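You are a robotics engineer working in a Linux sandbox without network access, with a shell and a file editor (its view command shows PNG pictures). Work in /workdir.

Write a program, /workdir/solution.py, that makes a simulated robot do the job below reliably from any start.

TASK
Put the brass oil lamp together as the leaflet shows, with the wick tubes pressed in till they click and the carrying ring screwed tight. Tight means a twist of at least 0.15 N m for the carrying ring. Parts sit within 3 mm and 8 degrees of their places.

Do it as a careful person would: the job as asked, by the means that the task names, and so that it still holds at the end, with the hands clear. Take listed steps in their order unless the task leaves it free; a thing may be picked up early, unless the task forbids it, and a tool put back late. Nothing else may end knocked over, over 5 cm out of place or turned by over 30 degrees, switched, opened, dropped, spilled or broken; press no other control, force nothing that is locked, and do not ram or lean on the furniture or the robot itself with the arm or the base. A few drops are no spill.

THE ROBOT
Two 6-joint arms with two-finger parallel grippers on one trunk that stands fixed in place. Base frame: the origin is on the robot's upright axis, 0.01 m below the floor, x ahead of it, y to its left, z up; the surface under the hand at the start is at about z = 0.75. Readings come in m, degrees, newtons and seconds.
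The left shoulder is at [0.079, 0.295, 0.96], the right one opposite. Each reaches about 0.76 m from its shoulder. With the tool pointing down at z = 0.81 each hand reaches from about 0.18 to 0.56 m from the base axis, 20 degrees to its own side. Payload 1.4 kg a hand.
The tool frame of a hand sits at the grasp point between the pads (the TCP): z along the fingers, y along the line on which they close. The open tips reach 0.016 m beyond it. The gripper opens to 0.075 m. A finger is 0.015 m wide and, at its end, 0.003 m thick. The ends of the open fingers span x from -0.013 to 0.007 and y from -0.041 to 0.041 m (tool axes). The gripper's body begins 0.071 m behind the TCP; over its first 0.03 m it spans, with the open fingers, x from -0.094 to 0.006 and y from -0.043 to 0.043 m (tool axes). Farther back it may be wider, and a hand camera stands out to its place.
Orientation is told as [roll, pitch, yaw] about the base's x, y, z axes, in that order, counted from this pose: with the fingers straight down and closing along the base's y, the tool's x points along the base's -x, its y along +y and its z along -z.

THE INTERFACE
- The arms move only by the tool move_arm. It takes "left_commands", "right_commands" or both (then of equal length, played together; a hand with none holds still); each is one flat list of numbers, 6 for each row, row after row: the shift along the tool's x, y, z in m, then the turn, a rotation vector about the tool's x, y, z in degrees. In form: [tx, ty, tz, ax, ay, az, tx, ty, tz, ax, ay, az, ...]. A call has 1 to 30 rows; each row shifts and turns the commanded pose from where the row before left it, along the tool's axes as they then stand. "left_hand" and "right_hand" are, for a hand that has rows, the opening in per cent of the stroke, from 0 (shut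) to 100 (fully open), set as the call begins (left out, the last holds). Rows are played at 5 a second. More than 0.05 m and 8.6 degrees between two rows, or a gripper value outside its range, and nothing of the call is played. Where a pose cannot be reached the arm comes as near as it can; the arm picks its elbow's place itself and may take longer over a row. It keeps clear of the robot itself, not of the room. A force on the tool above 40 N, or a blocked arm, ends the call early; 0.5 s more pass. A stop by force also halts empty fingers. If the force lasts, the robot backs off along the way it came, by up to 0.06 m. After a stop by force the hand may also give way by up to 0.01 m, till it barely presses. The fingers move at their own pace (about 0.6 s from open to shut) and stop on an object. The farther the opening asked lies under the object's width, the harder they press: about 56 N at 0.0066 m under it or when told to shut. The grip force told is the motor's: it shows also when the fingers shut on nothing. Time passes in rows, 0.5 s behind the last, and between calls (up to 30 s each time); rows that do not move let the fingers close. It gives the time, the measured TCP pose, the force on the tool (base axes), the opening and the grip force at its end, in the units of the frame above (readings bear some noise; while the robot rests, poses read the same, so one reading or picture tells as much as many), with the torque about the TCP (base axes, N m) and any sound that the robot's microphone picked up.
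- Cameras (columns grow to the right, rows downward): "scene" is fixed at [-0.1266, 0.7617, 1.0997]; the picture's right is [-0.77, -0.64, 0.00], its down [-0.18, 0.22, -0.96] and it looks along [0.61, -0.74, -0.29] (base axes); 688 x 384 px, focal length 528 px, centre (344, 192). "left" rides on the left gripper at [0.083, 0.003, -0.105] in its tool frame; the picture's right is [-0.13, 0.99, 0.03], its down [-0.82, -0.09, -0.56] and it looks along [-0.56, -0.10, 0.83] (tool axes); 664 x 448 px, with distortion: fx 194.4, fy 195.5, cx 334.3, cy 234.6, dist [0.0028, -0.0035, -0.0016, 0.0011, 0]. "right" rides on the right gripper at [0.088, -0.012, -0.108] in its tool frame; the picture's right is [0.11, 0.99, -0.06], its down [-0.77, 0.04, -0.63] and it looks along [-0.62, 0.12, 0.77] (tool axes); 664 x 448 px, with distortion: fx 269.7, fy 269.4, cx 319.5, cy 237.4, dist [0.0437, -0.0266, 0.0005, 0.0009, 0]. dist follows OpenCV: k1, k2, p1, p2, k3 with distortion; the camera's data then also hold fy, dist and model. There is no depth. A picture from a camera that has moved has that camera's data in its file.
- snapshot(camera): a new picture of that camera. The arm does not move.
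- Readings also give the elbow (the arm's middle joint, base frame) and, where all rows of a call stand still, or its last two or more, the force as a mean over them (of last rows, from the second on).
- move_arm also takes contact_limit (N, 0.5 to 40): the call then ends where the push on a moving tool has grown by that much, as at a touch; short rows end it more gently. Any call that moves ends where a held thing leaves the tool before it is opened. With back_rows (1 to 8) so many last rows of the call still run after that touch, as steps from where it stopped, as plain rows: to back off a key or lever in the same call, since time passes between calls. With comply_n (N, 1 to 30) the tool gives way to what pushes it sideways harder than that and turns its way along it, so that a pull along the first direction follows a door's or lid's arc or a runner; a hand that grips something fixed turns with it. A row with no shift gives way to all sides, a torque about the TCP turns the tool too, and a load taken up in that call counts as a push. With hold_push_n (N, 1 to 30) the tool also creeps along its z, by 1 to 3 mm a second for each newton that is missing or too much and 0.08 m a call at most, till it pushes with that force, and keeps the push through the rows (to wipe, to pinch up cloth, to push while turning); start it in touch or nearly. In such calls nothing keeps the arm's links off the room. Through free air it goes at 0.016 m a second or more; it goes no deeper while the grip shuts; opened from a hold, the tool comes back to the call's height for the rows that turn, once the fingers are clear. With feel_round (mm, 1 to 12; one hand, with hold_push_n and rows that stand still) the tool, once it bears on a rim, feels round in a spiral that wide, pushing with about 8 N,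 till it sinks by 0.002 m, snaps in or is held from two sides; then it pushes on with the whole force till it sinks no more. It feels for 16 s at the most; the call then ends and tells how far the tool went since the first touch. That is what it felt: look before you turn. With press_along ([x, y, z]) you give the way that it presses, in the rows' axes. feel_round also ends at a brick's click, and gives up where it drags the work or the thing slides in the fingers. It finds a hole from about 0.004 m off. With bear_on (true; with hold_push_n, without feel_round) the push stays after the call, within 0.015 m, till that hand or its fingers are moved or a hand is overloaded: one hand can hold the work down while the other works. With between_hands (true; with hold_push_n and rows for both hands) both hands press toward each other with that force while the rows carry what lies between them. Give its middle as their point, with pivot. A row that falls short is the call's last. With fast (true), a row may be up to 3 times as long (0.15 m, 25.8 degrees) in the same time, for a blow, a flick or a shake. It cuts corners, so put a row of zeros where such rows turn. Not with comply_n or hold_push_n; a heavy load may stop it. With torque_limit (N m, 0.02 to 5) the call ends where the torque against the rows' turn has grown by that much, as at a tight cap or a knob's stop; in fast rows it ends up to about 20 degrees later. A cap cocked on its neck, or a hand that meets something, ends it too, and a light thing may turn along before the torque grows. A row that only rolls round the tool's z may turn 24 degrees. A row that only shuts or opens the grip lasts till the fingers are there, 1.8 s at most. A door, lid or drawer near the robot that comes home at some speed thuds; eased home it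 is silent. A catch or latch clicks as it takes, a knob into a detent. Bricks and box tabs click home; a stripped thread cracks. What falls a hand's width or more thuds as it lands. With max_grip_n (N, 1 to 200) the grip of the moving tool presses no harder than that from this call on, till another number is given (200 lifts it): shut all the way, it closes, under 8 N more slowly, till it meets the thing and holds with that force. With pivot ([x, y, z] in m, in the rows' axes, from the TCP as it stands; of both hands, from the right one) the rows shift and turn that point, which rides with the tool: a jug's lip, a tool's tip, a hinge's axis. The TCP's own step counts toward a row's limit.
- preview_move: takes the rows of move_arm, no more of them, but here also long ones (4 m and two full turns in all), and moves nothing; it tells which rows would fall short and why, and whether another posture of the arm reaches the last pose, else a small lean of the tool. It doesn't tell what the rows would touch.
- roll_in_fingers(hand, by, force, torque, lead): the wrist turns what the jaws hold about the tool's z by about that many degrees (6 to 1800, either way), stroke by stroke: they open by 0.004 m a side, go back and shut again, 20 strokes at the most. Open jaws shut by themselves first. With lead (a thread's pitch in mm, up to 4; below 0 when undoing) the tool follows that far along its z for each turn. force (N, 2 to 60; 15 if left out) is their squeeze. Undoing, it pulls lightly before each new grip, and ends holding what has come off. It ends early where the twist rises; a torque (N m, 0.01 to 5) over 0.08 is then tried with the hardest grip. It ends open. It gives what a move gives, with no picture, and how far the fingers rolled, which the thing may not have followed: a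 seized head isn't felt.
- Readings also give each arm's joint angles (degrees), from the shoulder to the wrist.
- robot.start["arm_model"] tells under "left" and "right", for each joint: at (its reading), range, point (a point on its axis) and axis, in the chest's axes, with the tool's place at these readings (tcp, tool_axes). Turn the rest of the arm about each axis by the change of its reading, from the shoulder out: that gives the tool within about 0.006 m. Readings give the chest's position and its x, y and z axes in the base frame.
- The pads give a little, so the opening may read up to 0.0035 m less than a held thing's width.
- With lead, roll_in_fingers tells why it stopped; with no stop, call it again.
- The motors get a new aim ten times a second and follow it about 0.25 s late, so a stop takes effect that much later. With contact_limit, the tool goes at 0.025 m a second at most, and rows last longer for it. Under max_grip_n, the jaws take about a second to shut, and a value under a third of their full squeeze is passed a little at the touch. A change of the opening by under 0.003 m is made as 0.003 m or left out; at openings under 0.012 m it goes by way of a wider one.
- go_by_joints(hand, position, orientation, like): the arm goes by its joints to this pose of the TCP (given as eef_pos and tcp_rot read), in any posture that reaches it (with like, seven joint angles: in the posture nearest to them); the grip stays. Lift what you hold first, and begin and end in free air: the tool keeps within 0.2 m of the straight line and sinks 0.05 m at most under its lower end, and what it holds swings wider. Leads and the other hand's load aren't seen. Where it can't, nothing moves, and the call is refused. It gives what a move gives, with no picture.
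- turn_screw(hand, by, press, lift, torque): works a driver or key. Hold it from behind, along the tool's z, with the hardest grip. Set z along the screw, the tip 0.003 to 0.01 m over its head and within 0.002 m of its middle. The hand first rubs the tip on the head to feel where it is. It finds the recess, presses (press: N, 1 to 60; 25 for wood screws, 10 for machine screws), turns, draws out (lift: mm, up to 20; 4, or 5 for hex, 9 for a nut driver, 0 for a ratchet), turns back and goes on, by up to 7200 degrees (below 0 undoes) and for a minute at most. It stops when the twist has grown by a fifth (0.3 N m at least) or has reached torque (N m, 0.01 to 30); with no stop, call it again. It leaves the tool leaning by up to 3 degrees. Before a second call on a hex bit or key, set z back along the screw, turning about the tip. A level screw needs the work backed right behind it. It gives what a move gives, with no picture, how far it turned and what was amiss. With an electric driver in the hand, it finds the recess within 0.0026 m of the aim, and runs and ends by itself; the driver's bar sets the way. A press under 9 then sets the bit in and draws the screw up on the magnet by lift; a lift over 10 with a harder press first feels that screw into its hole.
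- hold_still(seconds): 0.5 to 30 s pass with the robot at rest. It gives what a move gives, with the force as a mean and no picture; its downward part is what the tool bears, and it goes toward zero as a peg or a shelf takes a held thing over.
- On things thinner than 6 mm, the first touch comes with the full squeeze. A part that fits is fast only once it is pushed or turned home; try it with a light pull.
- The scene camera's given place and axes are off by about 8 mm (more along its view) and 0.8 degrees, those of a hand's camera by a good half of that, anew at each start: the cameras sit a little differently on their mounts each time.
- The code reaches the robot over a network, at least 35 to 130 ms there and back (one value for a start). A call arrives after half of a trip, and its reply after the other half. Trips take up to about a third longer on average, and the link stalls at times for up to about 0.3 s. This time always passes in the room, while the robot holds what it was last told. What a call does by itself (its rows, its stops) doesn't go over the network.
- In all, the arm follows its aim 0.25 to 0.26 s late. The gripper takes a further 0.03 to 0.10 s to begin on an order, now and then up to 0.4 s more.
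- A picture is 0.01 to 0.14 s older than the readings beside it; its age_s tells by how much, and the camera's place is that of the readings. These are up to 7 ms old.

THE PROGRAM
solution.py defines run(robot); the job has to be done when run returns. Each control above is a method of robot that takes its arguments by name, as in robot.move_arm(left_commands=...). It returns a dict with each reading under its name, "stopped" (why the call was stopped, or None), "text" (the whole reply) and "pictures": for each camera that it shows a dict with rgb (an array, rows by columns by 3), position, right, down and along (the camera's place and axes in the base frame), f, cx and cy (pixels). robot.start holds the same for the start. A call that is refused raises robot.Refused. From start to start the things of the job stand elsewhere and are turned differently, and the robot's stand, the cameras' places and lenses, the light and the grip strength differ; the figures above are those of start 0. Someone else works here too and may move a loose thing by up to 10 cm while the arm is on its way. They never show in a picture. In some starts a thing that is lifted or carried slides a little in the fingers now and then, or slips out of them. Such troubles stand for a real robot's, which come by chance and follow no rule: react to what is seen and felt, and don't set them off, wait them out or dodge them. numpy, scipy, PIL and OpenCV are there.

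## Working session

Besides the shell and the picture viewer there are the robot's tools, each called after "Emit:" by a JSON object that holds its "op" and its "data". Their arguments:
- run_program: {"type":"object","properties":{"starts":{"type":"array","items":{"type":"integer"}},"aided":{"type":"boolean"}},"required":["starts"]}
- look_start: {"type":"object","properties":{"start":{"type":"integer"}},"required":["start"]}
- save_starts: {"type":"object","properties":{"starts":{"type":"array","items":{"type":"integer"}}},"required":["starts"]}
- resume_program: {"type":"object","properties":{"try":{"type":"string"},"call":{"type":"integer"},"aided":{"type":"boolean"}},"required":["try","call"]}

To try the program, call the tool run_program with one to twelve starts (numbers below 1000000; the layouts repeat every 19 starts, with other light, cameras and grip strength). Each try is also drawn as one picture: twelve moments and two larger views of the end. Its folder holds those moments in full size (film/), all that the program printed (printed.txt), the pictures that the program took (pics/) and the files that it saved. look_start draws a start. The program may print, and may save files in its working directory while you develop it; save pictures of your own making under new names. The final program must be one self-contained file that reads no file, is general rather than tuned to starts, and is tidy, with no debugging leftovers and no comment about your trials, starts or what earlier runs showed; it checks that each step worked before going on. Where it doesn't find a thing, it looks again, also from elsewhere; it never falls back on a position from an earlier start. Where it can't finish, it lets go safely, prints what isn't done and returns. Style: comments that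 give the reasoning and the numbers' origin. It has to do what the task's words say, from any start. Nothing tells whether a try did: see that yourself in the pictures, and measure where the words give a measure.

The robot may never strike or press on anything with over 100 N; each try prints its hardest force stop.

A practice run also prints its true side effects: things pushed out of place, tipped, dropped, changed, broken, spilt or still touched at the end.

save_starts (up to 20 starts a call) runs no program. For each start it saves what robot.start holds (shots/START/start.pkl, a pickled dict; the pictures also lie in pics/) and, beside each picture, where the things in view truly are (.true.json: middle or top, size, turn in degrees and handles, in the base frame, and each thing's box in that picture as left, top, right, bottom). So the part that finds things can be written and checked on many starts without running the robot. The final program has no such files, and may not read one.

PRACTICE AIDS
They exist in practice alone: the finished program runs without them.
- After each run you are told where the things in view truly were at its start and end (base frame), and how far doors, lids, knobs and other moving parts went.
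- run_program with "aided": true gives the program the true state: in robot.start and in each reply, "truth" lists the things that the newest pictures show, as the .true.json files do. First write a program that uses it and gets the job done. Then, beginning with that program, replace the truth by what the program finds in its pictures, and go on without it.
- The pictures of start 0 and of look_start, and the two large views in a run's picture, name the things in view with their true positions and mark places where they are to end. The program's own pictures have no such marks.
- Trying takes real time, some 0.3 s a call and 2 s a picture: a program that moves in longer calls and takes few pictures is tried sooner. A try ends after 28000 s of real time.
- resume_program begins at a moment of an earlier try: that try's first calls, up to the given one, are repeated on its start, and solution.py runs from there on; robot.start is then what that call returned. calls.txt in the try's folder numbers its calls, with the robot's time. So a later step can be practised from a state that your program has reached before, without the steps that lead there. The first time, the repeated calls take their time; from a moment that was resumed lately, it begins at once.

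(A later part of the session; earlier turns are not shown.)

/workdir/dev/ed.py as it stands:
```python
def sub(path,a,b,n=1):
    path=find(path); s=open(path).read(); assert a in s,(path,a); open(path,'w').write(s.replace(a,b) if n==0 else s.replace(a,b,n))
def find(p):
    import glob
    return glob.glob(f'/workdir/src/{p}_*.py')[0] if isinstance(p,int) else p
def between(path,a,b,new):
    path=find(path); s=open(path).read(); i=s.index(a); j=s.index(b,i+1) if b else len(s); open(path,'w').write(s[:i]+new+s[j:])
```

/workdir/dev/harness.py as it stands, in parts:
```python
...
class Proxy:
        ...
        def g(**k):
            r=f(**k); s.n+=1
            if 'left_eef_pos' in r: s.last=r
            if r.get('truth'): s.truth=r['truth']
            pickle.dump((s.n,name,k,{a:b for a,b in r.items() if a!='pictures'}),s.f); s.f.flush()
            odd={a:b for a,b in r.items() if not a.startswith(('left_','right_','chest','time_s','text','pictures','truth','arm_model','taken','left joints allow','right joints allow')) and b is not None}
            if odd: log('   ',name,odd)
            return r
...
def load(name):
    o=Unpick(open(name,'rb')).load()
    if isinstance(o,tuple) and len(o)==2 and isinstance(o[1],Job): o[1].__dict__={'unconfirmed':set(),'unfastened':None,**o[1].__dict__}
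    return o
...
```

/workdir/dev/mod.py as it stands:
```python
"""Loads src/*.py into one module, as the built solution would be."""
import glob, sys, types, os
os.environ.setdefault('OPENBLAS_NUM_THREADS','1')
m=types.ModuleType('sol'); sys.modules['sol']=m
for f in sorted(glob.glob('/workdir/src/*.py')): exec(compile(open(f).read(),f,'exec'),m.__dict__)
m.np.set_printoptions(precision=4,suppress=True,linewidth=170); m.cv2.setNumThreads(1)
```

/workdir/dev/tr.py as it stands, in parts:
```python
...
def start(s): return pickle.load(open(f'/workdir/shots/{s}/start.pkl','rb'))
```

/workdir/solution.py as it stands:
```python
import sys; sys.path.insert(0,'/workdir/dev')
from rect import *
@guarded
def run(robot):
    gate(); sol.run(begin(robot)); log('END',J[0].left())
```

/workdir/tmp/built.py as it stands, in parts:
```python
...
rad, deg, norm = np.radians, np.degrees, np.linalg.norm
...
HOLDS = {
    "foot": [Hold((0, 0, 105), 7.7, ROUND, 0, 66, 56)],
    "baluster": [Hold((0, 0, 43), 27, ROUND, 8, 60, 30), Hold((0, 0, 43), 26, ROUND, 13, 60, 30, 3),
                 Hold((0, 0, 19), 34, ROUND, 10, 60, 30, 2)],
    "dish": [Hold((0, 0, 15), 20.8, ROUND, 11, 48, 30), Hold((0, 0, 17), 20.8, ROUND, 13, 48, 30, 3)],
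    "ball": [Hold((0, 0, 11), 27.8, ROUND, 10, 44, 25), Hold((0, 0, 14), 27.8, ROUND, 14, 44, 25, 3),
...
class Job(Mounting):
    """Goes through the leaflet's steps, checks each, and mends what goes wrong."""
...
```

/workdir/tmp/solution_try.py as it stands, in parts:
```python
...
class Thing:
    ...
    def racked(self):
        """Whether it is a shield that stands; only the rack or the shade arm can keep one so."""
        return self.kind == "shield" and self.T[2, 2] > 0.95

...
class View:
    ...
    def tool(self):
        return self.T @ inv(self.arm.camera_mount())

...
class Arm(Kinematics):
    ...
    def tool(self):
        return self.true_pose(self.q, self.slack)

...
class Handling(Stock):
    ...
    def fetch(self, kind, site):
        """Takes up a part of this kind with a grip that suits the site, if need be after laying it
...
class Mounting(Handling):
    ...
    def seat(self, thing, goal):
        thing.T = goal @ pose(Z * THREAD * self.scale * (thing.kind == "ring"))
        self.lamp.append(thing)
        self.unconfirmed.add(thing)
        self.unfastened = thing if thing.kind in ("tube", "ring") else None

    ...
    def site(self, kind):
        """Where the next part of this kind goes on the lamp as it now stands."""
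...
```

Emit:
{"op": "run_program", "data": {"starts": [113,112,114,115,116,117,118,119,120,121]}}

```text
start 113: the program ran to its end; ended at 1940 s after 1118 calls; force stops 0; side effects: the hand isn't clear of lamp yoke; picture: runs/061_start113/film.png
truly, at the start (base frame, m): lamp foot middle [0.462, 0.01, 0.85], turned -97.0 degrees; brass baluster middle [0.513, 0.124, 0.771], turned 0.0 degrees; drip dish middle [0.504, 0.226, 0.759], turned -69.0 degrees; ribbed ball middle [0.325, 0.041, 0.76], turned 178.0 degrees; four-spout oil font middle [0.375, -0.174, 0.768], turned 6.0 degrees; font lid middle [0.478, 0.315, 0.76], turned 48.0 degrees; snuffer cap middle [0.52, 0.213, 0.767], turned -86.0 degrees; snuffer cap middle [0.642, 0.128, 0.763], turned -67.0 degrees; snuffer cap middle [0.604, 0.256, 0.763], turned 41.0 degrees; snuffer cap middle [0.267, 0.156, 0.763], turned 58.0 degrees; shade arm middle [0.532, -0.157, 0.77], turned -94.0 degrees; brass shield middle [0.405, -0.368, 0.791], turned -46.0 degrees; brass shield middle [0.451, -0.333, 0.791], turned -144.0 degrees; wick tube middle [0.426, 0.263, 0.757], turned 81.0 degrees; wick tube middle [0.44, 0.115, 0.757], turned -48.0 degrees; wick tube middle [0.599, 0.201, 0.757], turned -101.0 degrees
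truly, at the end (base frame, m): lamp foot middle [0.368, -0.159, 0.85], turned -133.0 degrees; brass baluster middle [0.368, -0.158, 0.798], turned -62.0 degrees; drip dish middle [0.368, -0.159, 0.83], turned -171.0 degrees; ribbed ball middle [0.368, -0.158, 0.85], turned -129.0 degrees; four-spout oil font middle [0.368, -0.158, 0.879], turned 24.0 degrees; font lid middle [0.369, -0.159, 0.908], turned -10.0 degrees; snuffer cap middle [0.347, -0.214, 0.915], turned -28.0 degrees; snuffer cap middle [0.312, -0.137, 0.915], turned -123.0 degrees; snuffer cap middle [0.39, -0.102, 0.915], turned -19.0 degrees; snuffer cap middle [0.423, -0.18, 0.915], turned 1.0 degrees; shade arm middle [0.368, -0.159, 0.915], turned -66.0 degrees; brass shield middle [0.405, -0.368, 0.791], turned -47.0 degrees; brass shield middle [0.451, -0.333, 0.791], turned -144.0 degrees; wick tube middle [0.39, -0.103, 0.899], turned 130.0 degrees; wick tube middle [0.312, -0.137, 0.899], turned 102.0 degrees; wick tube middle [0.347, -0.214, 0.899], turned 173.0 degrees

start 112: the simulator could not run this start; take another

start 114: the program ran to its end; ended at 2023 s after 1192 calls; force stops 0; side effects: none; picture: runs/061_start114/film.png
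truly, at the start (base frame, m): lamp foot middle [0.554, 0.048, 0.853], turned -158.0 degrees; brass baluster middle [0.279, 0.345, 0.772], turned 50.0 degrees; drip dish middle [0.586, 0.191, 0.76], turned -63.0 degrees; ribbed ball middle [0.494, -0.131, 0.761], turned 19.0 degrees; four-spout oil font middle [0.391, -0.046, 0.768], turned 2.0 degrees; font lid middle [0.416, 0.102, 0.761], turned 131.0 degrees; snuffer cap middle [0.382, 0.313, 0.779], turned 157.0 degrees; snuffer cap middle [0.458, 0.282, 0.763], turned 122.0 degrees; snuffer cap middle [0.468, 0.142, 0.763], turned -43.0 degrees; snuffer cap middle [0.264, 0.268, 0.763], turned -4.0 degrees; shade arm middle [0.587, -0.116, 0.771], turned -131.0 degrees; brass shield middle [0.442, -0.346, 0.793], turned -165.0 degrees; brass shield middle [0.5, -0.336, 0.793], turned -171.0 degrees; wick tube middle [0.459, 0.32, 0.758], turned 0.0 degrees; wick tube middle [0.537, 0.332, 0.758], turned 144.0 degrees; wick tube middle [0.446, 0.465, 0.758], turned 26.0 degrees
truly, at the end (base frame, m): lamp foot middle [0.372, -0.141, 0.853], turned 168.0 degrees; brass baluster middle [0.373, -0.14, 0.8], turned 53.0 degrees; drip dish middle [0.372, -0.14, 0.833], turned -130.0 degrees; ribbed ball middle [0.373, -0.14, 0.854], turned 38.0 degrees; four-spout oil font middle [0.372, -0.141, 0.884], turned 35.0 degrees; font lid middle [0.372, -0.141, 0.913], turned 144.0 degrees; snuffer cap middle [0.311, -0.129, 0.92], turned 86.0 degrees; snuffer cap middle [0.384, -0.081, 0.92], turned 53.0 degrees; snuffer cap middle [0.433, -0.152, 0.92], turned -69.0 degrees; snuffer cap middle [0.36, -0.202, 0.92], turned -59.0 degrees; shade arm middle [0.372, -0.141, 0.921], turned -52.0 degrees; brass shield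 middle [0.442, -0.346, 0.793], turned -165.0 degrees; brass shield middle [0.5, -0.336, 0.793], turned -171.0 degrees; wick tube middle [0.433, -0.152, 0.904], turned 98.0 degrees; wick tube middle [0.312, -0.13, 0.904], turned 62.0 degrees; wick tube middle [0.361, -0.201, 0.904], turned 141.0 degrees
setback: the tube does not go in

start 115: the program ran to its end; ended at 2102 s after 1174 calls; force stops 0; side effects: none; picture: runs/061_start115/film.png
truly, at the start (base frame, m): lamp foot middle [0.4, 0.023, 0.843], turned 54.0 degrees; brass baluster middle [0.337, 0.144, 0.763], turned -51.0 degrees; drip dish middle [0.56, 0.258, 0.75], turned -101.0 degrees; ribbed ball middle [0.569, 0.109, 0.751], turned -104.0 degrees; four-spout oil font middle [0.315, -0.161, 0.759], turned -21.0 degrees; font lid middle [0.597, 0.036, 0.751], turned -23.0 degrees; snuffer cap middle [0.35, 0.397, 0.754], turned -176.0 degrees; snuffer cap middle [0.297, 0.05, 0.754], turned 127.0 degrees; snuffer cap middle [0.529, 0.313, 0.754], turned 77.0 degrees; snuffer cap middle [0.338, 0.23, 0.754], turned -54.0 degrees; shade arm middle [0.659, -0.142, 0.761], turned 47.0 degrees; brass shield middle [0.367, -0.3, 0.783], turned -167.0 degrees; brass shield middle [0.426, -0.294, 0.783], turned 103.0 degrees; wick tube middle [0.331, 0.347, 0.748], turned -117.0 degrees; wick tube middle [0.332, 0.293, 0.748], turned 97.0 degrees; wick tube middle [0.665, 0.087, 0.748], turned -109.0 degrees
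truly, at the end (base frame, m): lamp foot middle [0.334, -0.144, 0.842], turned 40.0 degrees; brass baluster middle [0.334, -0.145, 0.79], turned -18.0 degrees; drip dish middle [0.334, -0.145, 0.823], turned 167.0 degrees; ribbed ball middle [0.335, -0.145, 0.843], turned -147.0 degrees; four-spout oil font middle [0.334, -0.145, 0.873], turned -60.0 degrees; font lid middle [0.334, -0.144, 0.903], turned -83.0 degrees; snuffer cap middle [0.274, -0.129, 0.91], turned 74.0 degrees; snuffer cap middle [0.393, -0.16, 0.91], turned 98.0 degrees; snuffer cap middle [0.35, -0.085, 0.91], turned 26.0 degrees; snuffer cap middle [0.318, -0.204, 0.91], turned -96.0 degrees; shade arm middle [0.334, -0.145, 0.91], turned 119.0 degrees; brass shield middle [0.367, -0.3, 0.783], turned -167.0 degrees; brass shield middle [0.426, -0.294, 0.783], turned 103.0 degrees; wick tube middle [0.318, -0.204, 0.893], turned 149.0 degrees; wick tube middle [0.275, -0.129, 0.893], turned 109.0 degrees; wick tube middle [0.393, -0.161, 0.893], turned 118.0 degrees
setback: no free way for the left arm
setback: the right arm was stopped: stopped in row 6 (right hand): the held thing left the tool; the commanded pose is now the measured one

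start 116: the program ran to its end; ended at 2559 s after 1520 calls; force stops 0; side effects: none; picture: runs/061_start116/film.png
truly, at the start (base frame, m): lamp foot middle [0.612, 0.007, 0.829], turned -92.0 degrees; brass baluster middle [0.664, 0.429, 0.753], turned -7.0 degrees; drip dish middle [0.698, 0.244, 0.74], turned -26.0 degrees; ribbed ball middle [0.394, 0.339, 0.741], turned 165.0 degrees; four-spout oil font middle [0.483, -0.184, 0.749], turned 36.0 degrees; font lid middle [0.553, 0.103, 0.741], turned 72.0 degrees; snuffer cap middle [0.473, 0.084, 0.744], turned -15.0 degrees; snuffer cap middle [0.488, 0.043, 0.744], turned -164.0 degrees; snuffer cap middle [0.544, 0.194, 0.744], turned 123.0 degrees; snuffer cap middle [0.65, 0.346, 0.744], turned -86.0 degrees; shade arm middle [0.713, 0.031, 0.751], turned -84.0 degrees; brass shield middle [0.559, -0.351, 0.772], turned 175.0 degrees; brass shield middle [0.616, -0.356, 0.772], turned -100.0 degrees; wick tube middle [0.594, 0.216, 0.739], turned -99.0 degrees; wick tube middle [0.586, 0.272, 0.739], turned 179.0 degrees; wick tube middle [0.478, 0.16, 0.739], turned -99.0 degrees
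truly, at the end (base frame, m): lamp foot middle [0.449, -0.241, 0.829], turned -120.0 degrees; brass baluster middle [0.449, -0.241, 0.779], turned -18.0 degrees; drip dish middle [0.449, -0.241, 0.81], turned -116.0 degrees; ribbed ball middle [0.449, -0.241, 0.83], turned 168.0 degrees; four-spout oil font middle [0.448, -0.241, 0.858], turned -86.0 degrees; font lid middle [0.449, -0.241, 0.886], turned 38.0 degrees; snuffer cap middle [0.492, -0.278, 0.893], turned -60.0 degrees; snuffer cap middle [0.485, -0.197, 0.893], turned 162.0 degrees; snuffer cap middle [0.404, -0.203, 0.893], turned 82.0 degrees; snuffer cap middle [0.411, -0.286, 0.893], turned -138.0 degrees; shade arm middle [0.448, -0.241, 0.893], turned -87.0 degrees; brass shield middle [0.56, -0.348, 0.772], turned 173.0 degrees; brass shield middle [0.616, -0.356, 0.772], turned -102.0 degrees; wick tube middle [0.404, -0.203, 0.877], turned 120.0 degrees; wick tube middle [0.493, -0.279, 0.877], turned -166.0 degrees; wick tube middle [0.41, -0.285, 0.877], turned 107.0 degrees
setback: the right arm was stopped: stopped in row 8 (right hand): the held thing left the tool; the commanded pose is now the measured one
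setback: the font is not put in
setback: the right arm was stopped: stopped in row 13 (right hand): the held thing left the tool; the commanded pose is now the measured one
setback: the cap is not put in
setback: the shade arm is askew

start 117: the program ran to its end; ended at 2026 s after 1153 calls; force stops 0; side effects: none; picture: runs/061_start117/film.png
truly, at the start (base frame, m): lamp foot middle [0.538, -0.064, 0.846], turned -79.0 degrees; brass baluster middle [0.585, 0.253, 0.767], turned 116.0 degrees; drip dish middle [0.567, 0.097, 0.754], turned -102.0 degrees; ribbed ball middle [0.577, -0.185, 0.755], turned -34.0 degrees; four-spout oil font middle [0.402, -0.254, 0.763], turned -171.0 degrees; font lid middle [0.339, 0.205, 0.755], turned 155.0 degrees; snuffer cap middle [0.532, 0.127, 0.772], turned 1.0 degrees; snuffer cap middle [0.586, 0.095, 0.763], turned -36.0 degrees; snuffer cap middle [0.423, 0.09, 0.758], turned -10.0 degrees; snuffer cap middle [0.492, 0.151, 0.758], turned 145.0 degrees; shade arm middle [0.733, -0.365, 0.765], turned 50.0 degrees; brass shield middle [0.44, -0.395, 0.787], turned 9.0 degrees; brass shield middle [0.497, -0.379, 0.787], turned -164.0 degrees; wick tube middle [0.603, 0.185, 0.753], turned -176.0 degrees; wick tube middle [0.406, -0.028, 0.753], turned 1.0 degrees; wick tube middle [0.321, -0.089, 0.753], turned -58.0 degrees
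truly, at the end (base frame, m): lamp foot middle [0.391, -0.064, 0.846], turned -84.0 degrees; drip dish middle [0.391, -0.063, 0.827], turned -131.0 degrees; ribbed ball middle [0.391, -0.064, 0.847], turned -30.0 degrees; four-spout oil font middle [0.391, -0.064, 0.876], turned -146.0 degrees; font lid middle [0.391, -0.063, 0.906], turned 144.0 degrees; snuffer cap middle [0.402, -0.004, 0.913], turned -64.0 degrees; snuffer cap middle [0.45, -0.075, 0.913], turned -122.0 degrees; snuffer cap middle [0.379, -0.123, 0.913], turned -23.0 degrees; snuffer cap middle [0.331, -0.052, 0.913], turned 136.0 degrees; shade arm middle [0.391, -0.063, 0.913], turned 123.0 degrees; brass shield middle [0.44, -0.395, 0.787], turned 9.0 degrees; brass shield middle [0.497, -0.379, 0.787], turned -164.0 degrees; wick tube middle [0.331, -0.052, 0.896], turned 91.0 degrees; wick tube middle [0.379, -0.123, 0.896], turned -138.0 degrees; wick tube middle [0.402, -0.004, 0.896], turned 99.0 degrees; carrying ring middle [0.391, -0.064, 0.961], turned -173.0 degrees
setback: the ball is no longer where it was

start 118: the program ran to its end; ended at 1843 s after 1056 calls; force stops 0; side effects: none; picture: runs/061_start118/film.png
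truly, at the start (base frame, m): lamp foot middle [0.465, -0.083, 0.843], turned -93.0 degrees; brass baluster middle [0.488, -0.259, 0.766], turned 137.0 degrees; drip dish middle [0.547, 0.022, 0.754], turned -84.0 degrees; ribbed ball middle [0.679, -0.272, 0.755], turned -167.0 degrees; four-spout oil font middle [0.33, -0.323, 0.762], turned -86.0 degrees; font lid middle [0.297, -0.147, 0.755], turned 65.0 degrees; snuffer cap middle [0.661, 0.132, 0.758], turned 100.0 degrees; snuffer cap middle [0.618, -0.052, 0.758], turned 120.0 degrees; snuffer cap middle [0.534, 0.169, 0.758], turned -136.0 degrees; snuffer cap middle [0.571, 0.323, 0.758], turned 106.0 degrees; shade arm middle [0.644, -0.311, 0.765], turned -27.0 degrees; brass shield middle [0.325, -0.455, 0.785], turned 146.0 degrees; brass shield middle [0.372, -0.487, 0.785], turned 146.0 degrees; wick tube middle [0.575, 0.156, 0.752], turned 9.0 degrees; wick tube middle [0.653, 0.081, 0.752], turned 19.0 degrees; wick tube middle [0.574, 0.208, 0.752], turned -84.0 degrees
truly, at the end (base frame, m): lamp foot middle [0.372, -0.075, 0.843], turned -87.0 degrees; brass baluster middle [0.372, -0.075, 0.793], turned -91.0 degrees; drip dish middle [0.373, -0.075, 0.824], turned -116.0 degrees; ribbed ball middle [0.372, -0.075, 0.844], turned -80.0 degrees; four-spout oil font middle [0.372, -0.075, 0.872], turned 42.0 degrees; font lid middle [0.372, -0.075, 0.9], turned 171.0 degrees; snuffer cap middle [0.313, -0.072, 0.907], turned 49.0 degrees; snuffer cap middle [0.369, -0.134, 0.907], turned 119.0 degrees; snuffer cap middle [0.431, -0.078, 0.907], turned -170.0 degrees; snuffer cap middle [0.376, -0.016, 0.907], turned 62.0 degrees; shade arm middle [0.372, -0.075, 0.907], turned -49.0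 degrees; brass shield middle [0.325, -0.456, 0.785], turned 146.0 degrees; brass shield middle [0.372, -0.487, 0.785], turned 146.0 degrees; wick tube middle [0.369, -0.133, 0.891], turned 106.0 degrees; wick tube middle [0.314, -0.071, 0.891], turned 72.0 degrees; wick tube middle [0.376, -0.016, 0.891], turned 79.0 degrees

start 119: the program ran to its end; ended at 1774 s after 1029 calls; force stops 0; side effects: none; picture: runs/061_start119/film.png
truly, at the start (base frame, m): lamp foot middle [0.406, -0.049, 0.842], turned -167.0 degrees; brass baluster middle [0.299, -0.223, 0.766], turned -139.0 degrees; drip dish middle [0.58, 0.012, 0.754], turned -154.0 degrees; ribbed ball middle [0.655, 0.163, 0.755], turned -43.0 degrees; four-spout oil font middle [0.395, -0.191, 0.762], turned -80.0 degrees; font lid middle [0.648, -0.135, 0.755], turned -18.0 degrees; snuffer cap middle [0.348, 0.186, 0.758], turned 173.0 degrees; snuffer cap middle [0.538, 0.417, 0.758], turned -170.0 degrees; snuffer cap middle [0.425, 0.425, 0.758], turned 47.0 degrees; snuffer cap middle [0.365, 0.252, 0.758], turned 105.0 degrees; shade arm middle [0.532, -0.082, 0.765], turned 95.0 degrees; brass shield middle [0.375, -0.307, 0.785], turned -178.0 degrees; brass shield middle [0.43, -0.304, 0.785], turned -178.0 degrees; wick tube middle [0.35, 0.379, 0.753], turned -158.0 degrees; wick tube middle [0.455, 0.05, 0.753], turned 14.0 degrees; wick tube middle [0.335, 0.313, 0.753], turned -136.0 degrees
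truly, at the end (base frame, m): lamp foot middle [0.379, -0.053, 0.842], turned -149.0 degrees; brass baluster middle [0.378, -0.053, 0.792], turned -114.0 degrees; drip dish middle [0.379, -0.053, 0.823], turned -162.0 degrees; ribbed ball middle [0.379, -0.053, 0.842], turned -68.0 degrees; four-spout oil font middle [0.379, -0.053, 0.87], turned -45.0 degrees; font lid middle [0.379, -0.053, 0.898], turned -1.0 degrees; snuffer cap middle [0.436, -0.052, 0.905], turned 143.0 degrees; snuffer cap middle [0.379, 0.005, 0.905], turned 149.0 degrees; snuffer cap middle [0.38, -0.11, 0.905], turned 4.0 degrees; snuffer cap middle [0.321, -0.053, 0.905], turned 16.0 degrees; shade arm middle [0.379, -0.053, 0.905], turned 135.0 degrees; brass shield middle [0.375, -0.307, 0.785], turned -178.0 degrees; brass shield middle [0.43, -0.304, 0.785], turned -178.0 degrees; wick tube middle [0.378, 0.005, 0.889], turned 60.0 degrees; wick tube middle [0.437, -0.052, 0.889], turned 105.0 degrees; wick tube middle [0.321, -0.053, 0.889], turned 91.0 degrees

start 120: the program ran to its end; ended at 1892 s after 1101 calls; force stops 0; side effects: none; picture: runs/061_start120/film.png
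truly, at the start (base frame, m): lamp foot middle [0.446, 0.036, 0.845], turned -105.0 degrees; brass baluster middle [0.323, -0.151, 0.77], turned -37.0 degrees; drip dish middle [0.532, 0.213, 0.757], turned -83.0 degrees; ribbed ball middle [0.299, 0.049, 0.758], turned -32.0 degrees; four-spout oil font middle [0.422, -0.186, 0.766], turned 84.0 degrees; font lid middle [0.618, 0.003, 0.758], turned -151.0 degrees; snuffer cap middle [0.293, 0.314, 0.761], turned 168.0 degrees; snuffer cap middle [0.537, 0.419, 0.761], turned -98.0 degrees; snuffer cap middle [0.639, 0.156, 0.761], turned 168.0 degrees; snuffer cap middle [0.678, 0.108, 0.761], turned 178.0 degrees; shade arm middle [0.622, -0.366, 0.768], turned 110.0 degrees; brass shield middle [0.435, -0.306, 0.788], turned -152.0 degrees; brass shield middle [0.487, -0.286, 0.788], turned -62.0 degrees; wick tube middle [0.305, 0.396, 0.756], turned -37.0 degrees; wick tube middle [0.517, 0.353, 0.756], turned -74.0 degrees; wick tube middle [0.318, -0.009, 0.756], turned -49.0 degrees
truly, at the end (base frame, m): lamp foot middle [0.381, -0.035, 0.845], turned -117.0 degrees; brass baluster middle [0.38, -0.035, 0.796], turned -22.0 degrees; drip dish middle [0.381, -0.035, 0.826], turned -114.0 degrees; ribbed ball middle [0.381, -0.035, 0.846], turned -50.0 degrees; four-spout oil font middle [0.381, -0.035, 0.874], turned 123.0 degrees; font lid middle [0.381, -0.035, 0.902], turned -140.0 degrees; snuffer cap middle [0.393, 0.022, 0.909], turned -145.0 degrees; snuffer cap middle [0.437, -0.047, 0.909], turned -173.0 degrees; snuffer cap middle [0.369, -0.091, 0.909], turned 145.0 degrees; snuffer cap middle [0.324, -0.023, 0.909], turned 139.0 degrees; shade arm middle [0.381, -0.035, 0.909], turned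 123.0 degrees; brass shield middle [0.435, -0.306, 0.788], turned -152.0 degrees; brass shield middle [0.487, -0.286, 0.788], turned -62.0 degrees; wick tube middle [0.438, -0.047, 0.893], turned 97.0 degrees; wick tube middle [0.393, 0.022, 0.893], turned 78.0 degrees; wick tube middle [0.324, -0.023, 0.893], turned 89.0 degrees

start 121: the simulator could not run this start; take another
```

```bash
cd /workdir; cp tmp/solution_058.py solution.py; for d in runs/061_start*; do echo "$d: $(grep -E 'CRASH' $d/log.txt | cut -c1-330)"; tail -1 $d/log.txt | cut -c1-150; done; dmesg 2>/dev/null | tail -5; free -m
```

```text
runs/061_start112: 
1992 2970s trimmed [  0.2  -0.4   3.1 -18.2 -14.5  -3.8]
runs/061_start113: 1118 1940s CRASH TypeError("can't multiply sequence by non-int of type 'numpy.bool'") ['harness.py:70', 'solution.py:5', '75_job.py:255', '75_job.py:238', '75_job.py:222', '75_job.py:65', '70_handling.py:379', '70_handling.py:13', '65_grips.py:117', '65_grips.py:45']
1118 1940s checkpoint crash rss 501 135 cpu 227 22:53
runs/061_start114: 1192 2023s CRASH TypeError("can't multiply sequence by non-int of type 'numpy.bool'") ['harness.py:70', 'solution.py:5', '75_job.py:255', '75_job.py:238', '75_job.py:222', '75_job.py:65', '70_handling.py:379', '70_handling.py:13', '65_grips.py:117', '65_grips.py:45']
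1192 2023s checkpoint crash rss 492 136 cpu 209 22:53
runs/061_start115: 1174 2102s CRASH TypeError("can't multiply sequence by non-int of type 'numpy.bool'") ['harness.py:70', 'solution.py:5', '75_job.py:255', '75_job.py:238', '75_job.py:222', '75_job.py:65', '70_handling.py:379', '70_handling.py:13', '65_grips.py:117', '65_grips.py:45']
1174 2102s checkpoint crash rss 493 136 cpu 277 22:53
runs/061_start116: 1520 2559s CRASH TypeError("can't multiply sequence by non-int of type 'numpy.bool'") ['harness.py:70', 'solution.py:5', '75_job.py:255', '75_job.py:238', '75_job.py:222', '75_job.py:65', '70_handling.py:379', '70_handling.py:13', '65_grips.py:117', '65_grips.py:45']
1520 2559s checkpoint crash rss 487 136 cpu 247 22:59
runs/061_start117: 1153 2026s CRASH TypeError("can't multiply sequence by non-int of type 'numpy.bool'") ['harness.py:70', 'solution.py:5', '75_job.py:255', '75_job.py:238', '75_job.py:222', '75_job.py:65', '70_handling.py:379', '70_handling.py:13', '65_grips.py:117', '65_grips.py:45']
1153 2026s checkpoint crash rss 507 135 cpu 213 22:50
runs/061_start118: 1056 1843s CRASH TypeError("can't multiply sequence by non-int of type 'numpy.bool'") ['harness.py:70', 'solution.py:5', '75_job.py:255', '75_job.py:238', '75_job.py:222', '75_job.py:65', '70_handling.py:379', '70_handling.py:13', '65_grips.py:117', '65_grips.py:45']
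1056 1843s checkpoint crash rss 472 135 cpu 166 22:53
runs/061_start119: 1029 1774s CRASH TypeError("can't multiply sequence by non-int of type 'numpy.bool'") ['harness.py:70', 'solution.py:5', '75_job.py:255', '75_job.py:238', '75_job.py:222', '75_job.py:65', '70_handling.py:379', '70_handling.py:13', '65_grips.py:117', '65_grips.py:45']
1029 1774s checkpoint crash rss 475 134 cpu 181 22:47
runs/061_start120: 1101 1892s CRASH TypeError("can't multiply sequence by non-int of type 'numpy.bool'") ['harness.py:70', 'solution.py:5', '75_job.py:255', '75_job.py:238', '75_job.py:222', '75_job.py:65', '70_handling.py:379', '70_handling.py:13', '65_grips.py:117', '65_grips.py:45']
1101 1892s checkpoint crash rss 464 134 cpu 184 22:47
runs/061_start121: 
1634 2702s   stroke -11 0.3 0.35 [ 0.9 -0.8  2. ]
               total        used        free      shared  buff/cache   available
Mem:            3983         314        3718          13         148        3668
Swap:              0           0           0
```

```bash
cd /workdir/dev && PYTHONPATH=. python - <<'EOF'
from ed import *
sub(27,'''return self.kind == "shield" and self.T[2, 2] > 0.95''','''return self.kind == "shield" and bool(self.T[2, 2] > 0.95)''')
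EOF
cat > t_rack.py <<'EOF'
from harness import *
sol.log=lambda *a:None
def take(s,t,g,v): print('  %s h%d cost %.2f tilt %.1f yaw %.1f lean %.0f'%(g.arm.name[0],HOLDS['shield'].index(g.hold),g.cost,deg(np.arcsin(g.tool[2,1])),deg(np.arcsin(g.tool[0 if g.hold.width<3 else 1,1])),deg(np.arctan2(-g.tool[2,0],-g.tool[2,2]))),end=''); s.seat(t,s.site('shield').goals[g.goal])
Job.take=take; Job.examine=lambda s,t:[]
for f in sorted(glob.glob('/workdir/runs/061_start*/ck_16.pkl')):
    j=load(f)[1]; print(f[18:27],end=''); t0=time.time()
    for k in range(2): j.fetch('shield',j.site('shield'))
    print('  %.0fs'%(time.time()-t0),flush=True)
EOF
timeout 200 python t_rack.py; cd /workdir; python dev/build.py tmp/solution_062.py; grep -E "SETBACK|RETRY" runs/061_start112/log.txt runs/061_start121/log.txt | cut -c1-170
cat > solution.py <<'EOF'
def run(robot):
    print(robot.start["time_s"])
EOF
```

```text
start113/  r h0 cost 0.20 tilt -0.5 yaw 0.0 lean 24  r h0 cost 3.36 tilt 0.1 yaw 15.0 lean 21  4s
start114/  r h0 cost 0.18 tilt 0.3 yaw 0.0 lean 23  r h0 cost 0.69 tilt -0.0 yaw 0.0 lean 13  4s
start115/  r h0 cost 0.07 tilt -0.3 yaw 0.0 lean 25  r h0 cost 0.37 tilt -0.1 yaw 0.0 lean 27  5s
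start116/  r h0 cost 1.27 tilt -0.5 yaw 0.0 lean 16  r h0 cost 2.31 tilt 0.2 yaw -7.5 lean 22  4s
start117/  r h0 cost 0.08 tilt 0.0 yaw -0.0 lean 24  r h0 cost 0.12 tilt 0.2 yaw -0.0 lean 24  3s
start118/  r h0 cost 0.19 tilt -0.4 yaw -0.0 lean 24  r h0 cost 0.19 tilt -0.4 yaw -0.0 lean 24  3s
start119/  r h0 cost 0.14 tilt 0.2 yaw -0.0 lean 24  r h0 cost 0.16 tilt 0.3 yaw -0.0 lean 24  5s
start120/  r h0 cost 0.07 tilt 0.0 yaw -0.0 lean 23  r h0 cost 0.12 tilt -0.4 yaw 0.0 lean 25  4s
unused constant TCP
tmp/solution_062.py 2938 lines
runs/061_start112/log.txt:204 393s SETBACK the right arm was stopped: stopped in row 6 (right hand): the held thing left the tool; the commanded pose is now the measured 
runs/061_start112/log.txt:270 527s SETBACK the fingers do not get to their place 
runs/061_start112/log.txt:307 604s SETBACK the fingers do not get to their place 
runs/061_start112/log.txt:344 681s SETBACK the fingers do not get to their place 
runs/061_start112/log.txt:621 1128s RETRY the ball does not go in
runs/061_start112/log.txt:726 1259s RETRY the ball does not go in
runs/061_start112/log.txt:830 1389s RETRY the ball does not go in
runs/061_start112/log.txt:832 1392s SETBACK the ball is not put in 
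runs/061_start112/log.txt:951 1552s RETRY the ball does not go in
runs/061_start112/log.txt:1045 1668s RETRY the ball does not go in
runs/061_start112/log.txt:1146 1794s RETRY the ball does not go in
runs/061_start112/log.txt:1148 1798s SETBACK the ball is not put in 
runs/061_start112/log.txt:1272 1964s RETRY the ball does not go in
runs/061_start112/log.txt:1367 2084s RETRY the ball does not go in
runs/061_start112/log.txt:1462 2201s RETRY the ball does not go in
runs/061_start112/log.txt:1464 2205s SETBACK the ball is not put in 
runs/061_start112/log.txt:1596 2423s RETRY the ball does not go in
runs/061_start112/log.txt:1696 2549s RETRY the ball does not go in
runs/061_start112/log.txt:1800 2679s RETRY the ball does not go in
runs/061_start112/log.txt:1802 2682s SETBACK the ball is not put in 
runs/061_start112/log.txt:1916 2836s RETRY the ball does not go in
runs/061_start112/log.txt:1935 2873s SETBACK the ball cannot be put in as it is held 
runs/061_start121/log.txt:640 1070s SETBACK the fingers missed the tube 
runs/061_start121/log.txt:792 1276s RETRY the tube does not go in
runs/061_start121/log.txt:892 1411s RETRY the tube does not go in
runs/061_start121/log.txt:995 1547s RETRY the tube does not go in
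runs/061_start121/log.txt:997 1552s SETBACK the tube is not put in 
```

Emit:
{"op": "resume_program", "data": {"try": "061_start113", "call": 1}}

```text
start 113: the program ran to its end; ended at 1 s after 0 calls; force stops 0; side effects: none; picture: runs/062_start113/film.png
truly, at the start (base frame, m): lamp foot middle [0.462, 0.01, 0.85], turned -97.0 degrees; brass baluster middle [0.513, 0.124, 0.771], turned 0.0 degrees; drip dish middle [0.504, 0.226, 0.759], turned -69.0 degrees; ribbed ball middle [0.325, 0.041, 0.76], turned 178.0 degrees; four-spout oil font middle [0.375, -0.174, 0.768], turned 6.0 degrees; font lid middle [0.478, 0.315, 0.76], turned 48.0 degrees; snuffer cap middle [0.52, 0.213, 0.767], turned -86.0 degrees; snuffer cap middle [0.642, 0.128, 0.763], turned -67.0 degrees; snuffer cap middle [0.604, 0.256, 0.763], turned 41.0 degrees; snuffer cap middle [0.267, 0.156, 0.763], turned 58.0 degrees; shade arm middle [0.532, -0.157, 0.77], turned -94.0 degrees; brass shield middle [0.405, -0.368, 0.791], turned -46.0 degrees; brass shield middle [0.451, -0.333, 0.791], turned -144.0 degrees; wick tube middle [0.426, 0.263, 0.757], turned 81.0 degrees; wick tube middle [0.44, 0.115, 0.757], turned -48.0 degrees; wick tube middle [0.599, 0.201, 0.757], turned -101.0 degrees
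truly, at the end (base frame, m): lamp foot middle [0.462, 0.01, 0.85], turned -97.0 degrees; brass baluster middle [0.513, 0.124, 0.771], turned 0.0 degrees; drip dish middle [0.504, 0.226, 0.759], turned -69.0 degrees; ribbed ball middle [0.325, 0.041, 0.76], turned 178.0 degrees; four-spout oil font middle [0.375, -0.174, 0.768], turned 6.0 degrees; font lid middle [0.478, 0.315, 0.76], turned 48.0 degrees; snuffer cap middle [0.52, 0.213, 0.767], turned -86.0 degrees; snuffer cap middle [0.642, 0.128, 0.763], turned -67.0 degrees; snuffer cap middle [0.604, 0.256, 0.763], turned 41.0 degrees; snuffer cap middle [0.267, 0.156, 0.763], turned 58.0 degrees; shade arm middle [0.532, -0.157, 0.77], turned -94.0 degrees; brass shield middle [0.405, -0.368, 0.791], turned -46.0 degrees; brass shield middle [0.451, -0.333, 0.791], turned -144.0 degrees; wick tube middle [0.426, 0.263, 0.757], turned 81.0 degrees; wick tube middle [0.44, 0.115, 0.757], turned -48.0 degrees; wick tube middle [0.599, 0.201, 0.757], turned -101.0 degrees
0.9
```

```bash
cd /workdir && cp tmp/solution_062.py solution.py
```

```text
(no output)
```

```bash
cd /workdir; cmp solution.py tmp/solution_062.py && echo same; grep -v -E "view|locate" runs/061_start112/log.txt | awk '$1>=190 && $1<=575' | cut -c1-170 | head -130
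```

```text
same
190 372s refit ball [ 0.3  0.1 -0.4] [0.47 0.42 0.45]
195 380s   arrived [0.9 1.2 1.9] [ -1.    1.2 -41.7]
201 388s   arrived [ 1.  -0.4  2. ] [ -1.    1.2 -41.7]
203 391s   closed 0.0269 [  0.9  -0.5   1.7 -19.6 -18.8 -21.3]
204 393s     move_arm {'stopped': 'stopped in row 6 (right hand): the held thing left the tool; the commanded pose is now the measured one', 'stopped in row 6 (right hand
204 393s SETBACK the right arm was stopped: stopped in row 6 (right hand): the held thing left the tool; the commanded pose is now the measured one 
204 393s checkpoint setback1 rss 473 132 cpu 60 22:23
208 402s hunt ['ball'] [ 0.7203 -0.1119]
224 428s    densest 1.6
237 457s     guesses [ 0.719 -0.134  0.754] b90 0.53 b89 0.51 b90 0.48 b87~ 0.48 b0 0.48 b92~ 0.47 b120~ 0.43 b87~ 0.42
237 457s found ball [ 0.718 -0.134  0.757] 0.53 z -0.9
237 457s spot [ 0.41   -0.08    0.7465] 1.189401937149158 [0.517, 0.413]
243 481s refit ball [ 0.6  0.8 -0.2] [0.45 0.39]
243 481s plan ball [ 0.719 -0.133  0.756] 91 None
243 481s plan ball [ 0.719 -0.133  0.756] 91 ('right', 23.51, (0, 0, 14), -49, array([0.393, 0.232, 0.757]), 90)
246 489s refit ball [-0.5 -0.3  0.3] [0.47 0.4  0.57]
251 497s   arrived [ 1.1 -0.3  3.5] [ -3.2   0.2 -38.8]
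257 507s   arrived [1.8 0.8 3.6] [ -3.2   0.2 -38.8]
263 516s   arrived [1.7 0.2 3.7] [ -3.2   0.2 -38.8]
269 525s   arrived [ 2.  -0.3  3.9] [ -3.2   0.2 -38.8]
270 527s SETBACK the fingers do not get to their place 
270 527s checkpoint setback2 rss 473 129 cpu 81 22:25
274 535s spot [ 0.41   -0.08    0.7465] 1.189401937149158 [0.517, 0.413]
280 557s refit ball [-0.1 -0.2 -0.1] [0.48 0.4 ]
280 557s plan ball [ 0.718 -0.134  0.757] 92 None
280 557s plan ball [ 0.718 -0.134  0.757] 92 ('right', 24.5, (0, 0, 14), -50, array([0.393, 0.232, 0.757]), 90)
283 566s refit ball [-0.2 -0.1  0.1] [0.47 0.41 0.56]
288 573s   arrived [1.  0.2 3.9] [ -3.9   2.2 -39.2]
294 583s   arrived [2.6 0.8 4. ] [ -3.9   2.2 -39.2]
300 592s   arrived [1.4 0.6 3.7] [ -3.9   2.2 -39.2]
306 602s   arrived [ 1.3 -0.1  3.9] [ -3.9   2.2 -39.2]
307 604s SETBACK the fingers do not get to their place 
307 604s checkpoint setback3 rss 473 129 cpu 96 22:26
311 612s spot [ 0.41   -0.08    0.7465] 1.189401937149158 [0.517, 0.413]
317 634s refit ball [ 0.2 -0.1 -0.1] [0.46 0.42]
317 634s plan ball [ 0.718 -0.134  0.757] 91 None
317 634s plan ball [ 0.718 -0.134  0.757] 91 ('right', 26.55, (0, 0, 14), -49, array([0.393, 0.232, 0.757]), 90)
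320 642s refit ball [-0.3  0.1  0. ] [0.46 0.46 0.56]
325 651s   arrived [ 2.4 -0.4  3.9] [ -3.    1.1 -38.3]
331 660s   arrived [1.3 0.2 3.6] [ -3.    1.1 -38.3]
337 670s   arrived [ 1.4 -1.   3.7] [ -3.    1.1 -38.3]
343 680s   arrived [1.2 1.9 3.7] [ -3.    1.1 -38.3]
344 681s SETBACK the fingers do not get to their place 
344 681s checkpoint setback4 rss 473 129 cpu 111 22:27
348 690s spot [ 0.41   -0.08    0.7465] 1.189401937149158 [0.517, 0.413]
354 712s refit ball [-0.1 -0.1  0.6] [0.47 0.41]
354 712s plan ball [ 0.718 -0.134  0.757] 92 None
354 712s plan ball [ 0.718 -0.134  0.757] 92 ('right', 27.63, (0, 0, 14), -50, array([0.393, 0.232, 0.757]), 90)
357 720s refit ball [ 0.1  0.  -0.3] [0.47 0.42 0.56]
362 728s   arrived [ 1.5 -0.2  3.4] [ -3.2   0.8 -39.5]
368 737s   arrived [ 1.2 -0.8  3.2] [ -3.2   0.8 -39.5]
374 746s   arrived [ 1.5 -0.2  3.3] [ -3.2   0.8 -39.5]
380 755s   arrived [1.5 0.1 3.2] [ -3.2   0.8 -39.5]
382 758s   closed 0.0277 [  1.8  -0.3   3.   35.8 -12.2  20.1]
383 759s   lifted [ 3. -0. 49.]
396 788s refit foot [-2.1 -0.7  0.5] [0.66 0.44]
396 788s plan foot [ 0.57  -0.17   0.845] 0 ('left', 0.02, (0, 0, 105), 64, array([ 0.41 , -0.08 ,  0.746]), 0)
402 803s refit foot [ 0.5  0.  -2.2] [0.63 0.41 0.22]
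407 811s   arrived [ 0.2 -1.6 12.8] [ -3.7  -0.2 -41.2]
411 817s   arrived [-0.2 -0.2 -0.6] [ -3.7  -0.2 -41.2]
413 820s   closed 0.0073 [ 1.4  1.3 -0.7 -5.4  0.2 -5. ]
415 828s   slid [  8.   5.   0.  -3. -11.  30.] [  5.1  -2.7 -10.4]
416 829s   slid [ 4.  5.  1.  2. -5. 44.] [  4.6  -1.  -10.6]
432 856s foot [ 0.4139 -0.0752  0.746 ] [-0.0016 -0.0018  1.    ] 0.961 0.96
432 856s checkpoint 01 rss 473 118 cpu 130 22:29
441 875s refit baluster [-1.1  0.1  0.5] [0.58 0.56]
441 875s plan baluster [0.623 0.207 0.766] 0 ('left', 0.24, (0, 0, 43), 60, array([ 0.414, -0.075,  0.772]), 0)
444 882s refit baluster [ 0.1 -0.  -0. ] [0.61 0.55 0.62]
449 889s   arrived [-0.2 -1.   0.7] [ -2.4  -1.1 -39.6]
451 891s   closed 0.0263 [  0.5  -1.4   1.3 -17.3 -22.9 -18.1]
452 893s   lifted [ 0.  1. 41.]
455 902s mass 0.18570217106044773
460 907s measure [ -0.7  -0.3  -0.4 -20.9 -11.3  -3. ] lamp [-0.4  0.7  0.  -0.3] [0.75 0.52] [0.74 0.49]
463 909s measure [ 0.  -0.2  0.2 -1.   8.6 -1.2] lamp [-0.5 -0.5  0.3 -0.5] [0.75 0.61] [0.76 0.51]
469 917s trimmed [ -0.2   0.7   1.2  -8.   20.7 -14.7]
470 919s entered [  0.9  -1.1  -1.6  -9.3  21.2 -17.6] [-1.2  1.6  0.6]
472 919s measure [-1.4  0.3 -0.1 19.3 16.6 -2.4] lamp [ 1.   0.3  0.  -0.3] [0.75 0.55] [0.74 0.52]
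473 921s entered [  0.8  -2.4  -9.8  16.7  41.2 -16. ] [ 0.9  1.6 -1.1]
475 921s measure [-1.1  1.  -0.5 26.5 20.5 -1.9] lamp [-0.3 -0.5  0.  -0.4] [0.75 0.58] [0.75 0.45]
476 924s lowered 0.1292 [  0.2  -2.    2.5 -12.6   2.5  -5.3] [ 1.1 -0.6 -0.3] 0.023
477 926s lowered 0.0969 [  2.9  -0.7   3.8 -11.7  -5.   -3.6] [ 0.3 -1.2  0.5] 0.023
478 928s lowered 0.0646 [  1.1  -2.4   5.1 -11.2  -6.8  -4.5] [ 0.4 -0.4 -0.2] 0.023
479 930s lowered 0.0323 [  2.4  -1.6   5.1 -10.6  -7.3   0.9] [-0.7 -1.   1.5] 0.023
480 933s lowered 0.0 [  2.4  -1.3   3.4 -11.2  -5.7  -1.4] [ 0.3 -1.  -0.7] 0.023
484 935s    seated baluster 0.58 0.86 [-0.2 -0.1 -1.7  0.2]
484 935s checkpoint 02 rss 473 119 cpu 134 22:30
492 964s refit dish [0.1 0.1 0.5] [0.9  0.86]
492 964s plan dish [0.665 0.086 0.755] 0 ('left', 0.54, (0, 0, 15), 52, array([ 0.414, -0.075,  0.816]), 0)
495 970s refit dish [ 0.2 -0.1 -0.5] [0.88 0.87 0.61]
500 977s   arrived [ 0.1  0.4 -0.5] [ -2.9   2.6 -41.2]
502 980s   closed 0.0199 [ -0.2  -0.6  -0.7  11.1 -15.9  14.3]
503 982s   lifted [-1. -0. 40.]
505 990s mass 0.19896257444244458
510 995s measure [-0.2 -0.3 -1.5 -4.3 15.6  3. ] lamp [-0.2  0.1  0.2 -0.6] [0.68 0.45] [0.72 0.46]
513 998s measure [ 0.1 -0.2  0.2 -0.2 -1.7  0.9] lamp [-0.  -0.4 -0.1 -0.3] [0.72 0.39] [0.75 0.5 ]
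519 1006s trimmed [  0.1  -0.6   4.2 -14.3   4.7 -10.7]
520 1008s entered [ 0.3  0.2 -8.6  6.  19.9 -8.8] [-0.8  1.3 -1.8]
522 1008s measure [-0.2 -0.2  0.2  1.3 -1.4  0. ] lamp [ 0.6  0.1 -0.1 -0.2] [0.73 0.46] [0.76 0.52]
523 1011s lowered 0.0887 [-0.3 -0.   1.  -3.9  1.9 -2.9] [ 0.5 -0.8 -0.3] 0.0199
524 1013s lowered 0.0591 [ 0.2  0.3  1.4  0.   4.7 -0.5] [ 0.4 -0.6 -0.7] 0.0199
525 1014s lowered 0.0296 [ 0.8  0.9  1.4 -0.3  3.3  2.6] [-0.9 -0.9 -0.2] 0.0199
526 1016s lowered 0.0 [ 1.4 -0.1  3.  -6.4 -1.   0.2] [-1.5  0.2  1.7] 0.0193
530 1019s    seated dish 0.7 0.86 [-0.  -0.  -1.7  0.1]
530 1019s checkpoint 03 rss 473 119 cpu 148 22:32
538 1036s refit ball [ 2.4 -6.  -0.2] [0.43 0.24]
538 1036s plan ball [0.408 0.22  0.757] 90 ('left', 1.9, (0, 0, 11), 70, array([ 0.414, -0.076,  0.834]), 0)
541 1043s refit ball [ 0.1 -0.4 -0.1] [0.43 0.24 0.28]
543 1046s   arrived [ 0.8 -0.9  0.2] [  3.7   0.7 -39.1]
545 1049s   closed 0.0258 [  0.4  -0.9   0.5   8.4   1.  -11.9]
546 1050s   lifted [-1.  0. 41.]
549 1060s mass 0.09651379274508765
554 1066s measure [-0.6 -0.   0.1 28.1 21.   1. ] lamp [-0.1 -0.3  0.  -0.8] [0.36 0.33] [0.52 0.6 ]
557 1069s measure [-0.5 -0.2  0.3 15.5  6.  -0.7] lamp [ 0.1  0.1 -0.  -0.5] [0.4  0.37] [0.53 0.59]
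560 1073s trimmed [ -0.1  -0.2   3.7  14.6   8.5 -10.6]
561 1075s entered [ 1.7 -1.3  0.2 14.1  8.  -9.4] [-2.2  1.   1.4]
563 1075s measure [-0.2 -0.4  0.5 -3.3 -3.7 -1.1] lamp [ 0.1  0.3 -0.5 -0. ] [0.35 0.34] [0.48 0.56]
563 1075s missed [  1.4  -2.    1.2  10.8   4.2 -10.5] [-2.2  1.   1.4]
566 1077s measure [-0.6 -0.3 -0.3 14.2  5.5 -1.5] lamp [ 0.2  0.4  0.5 -0.2] [0.36 0.38] [0.5  0.55]
568 1080s trimmed [-0.1 -0.2  3.3 15.2  8.7 -0.7]
569 1082s entered [ 0.8 -1.7  0.8 13.4  6.7 -0.9] [-1.   2.3  1.5]
571 1082s measure [ 0.2  0.1  0.2  1.9  6.8 -0. ] lamp [-0.3 -0.8 -0.7 -0.2] [0.38 0.39] [0.53 0.61]
571 1082s missed [ 1.4 -0.8  1.7 15.3 13.5 -0.9] [-1.   2.3  1.5]
574 1084s measure [-0.1  0.1  0.   7.4  4.  -0.1] lamp [-0.2 -0.  -1.2 -0.4] [0.36 0.45] [0.52 0.62]
```

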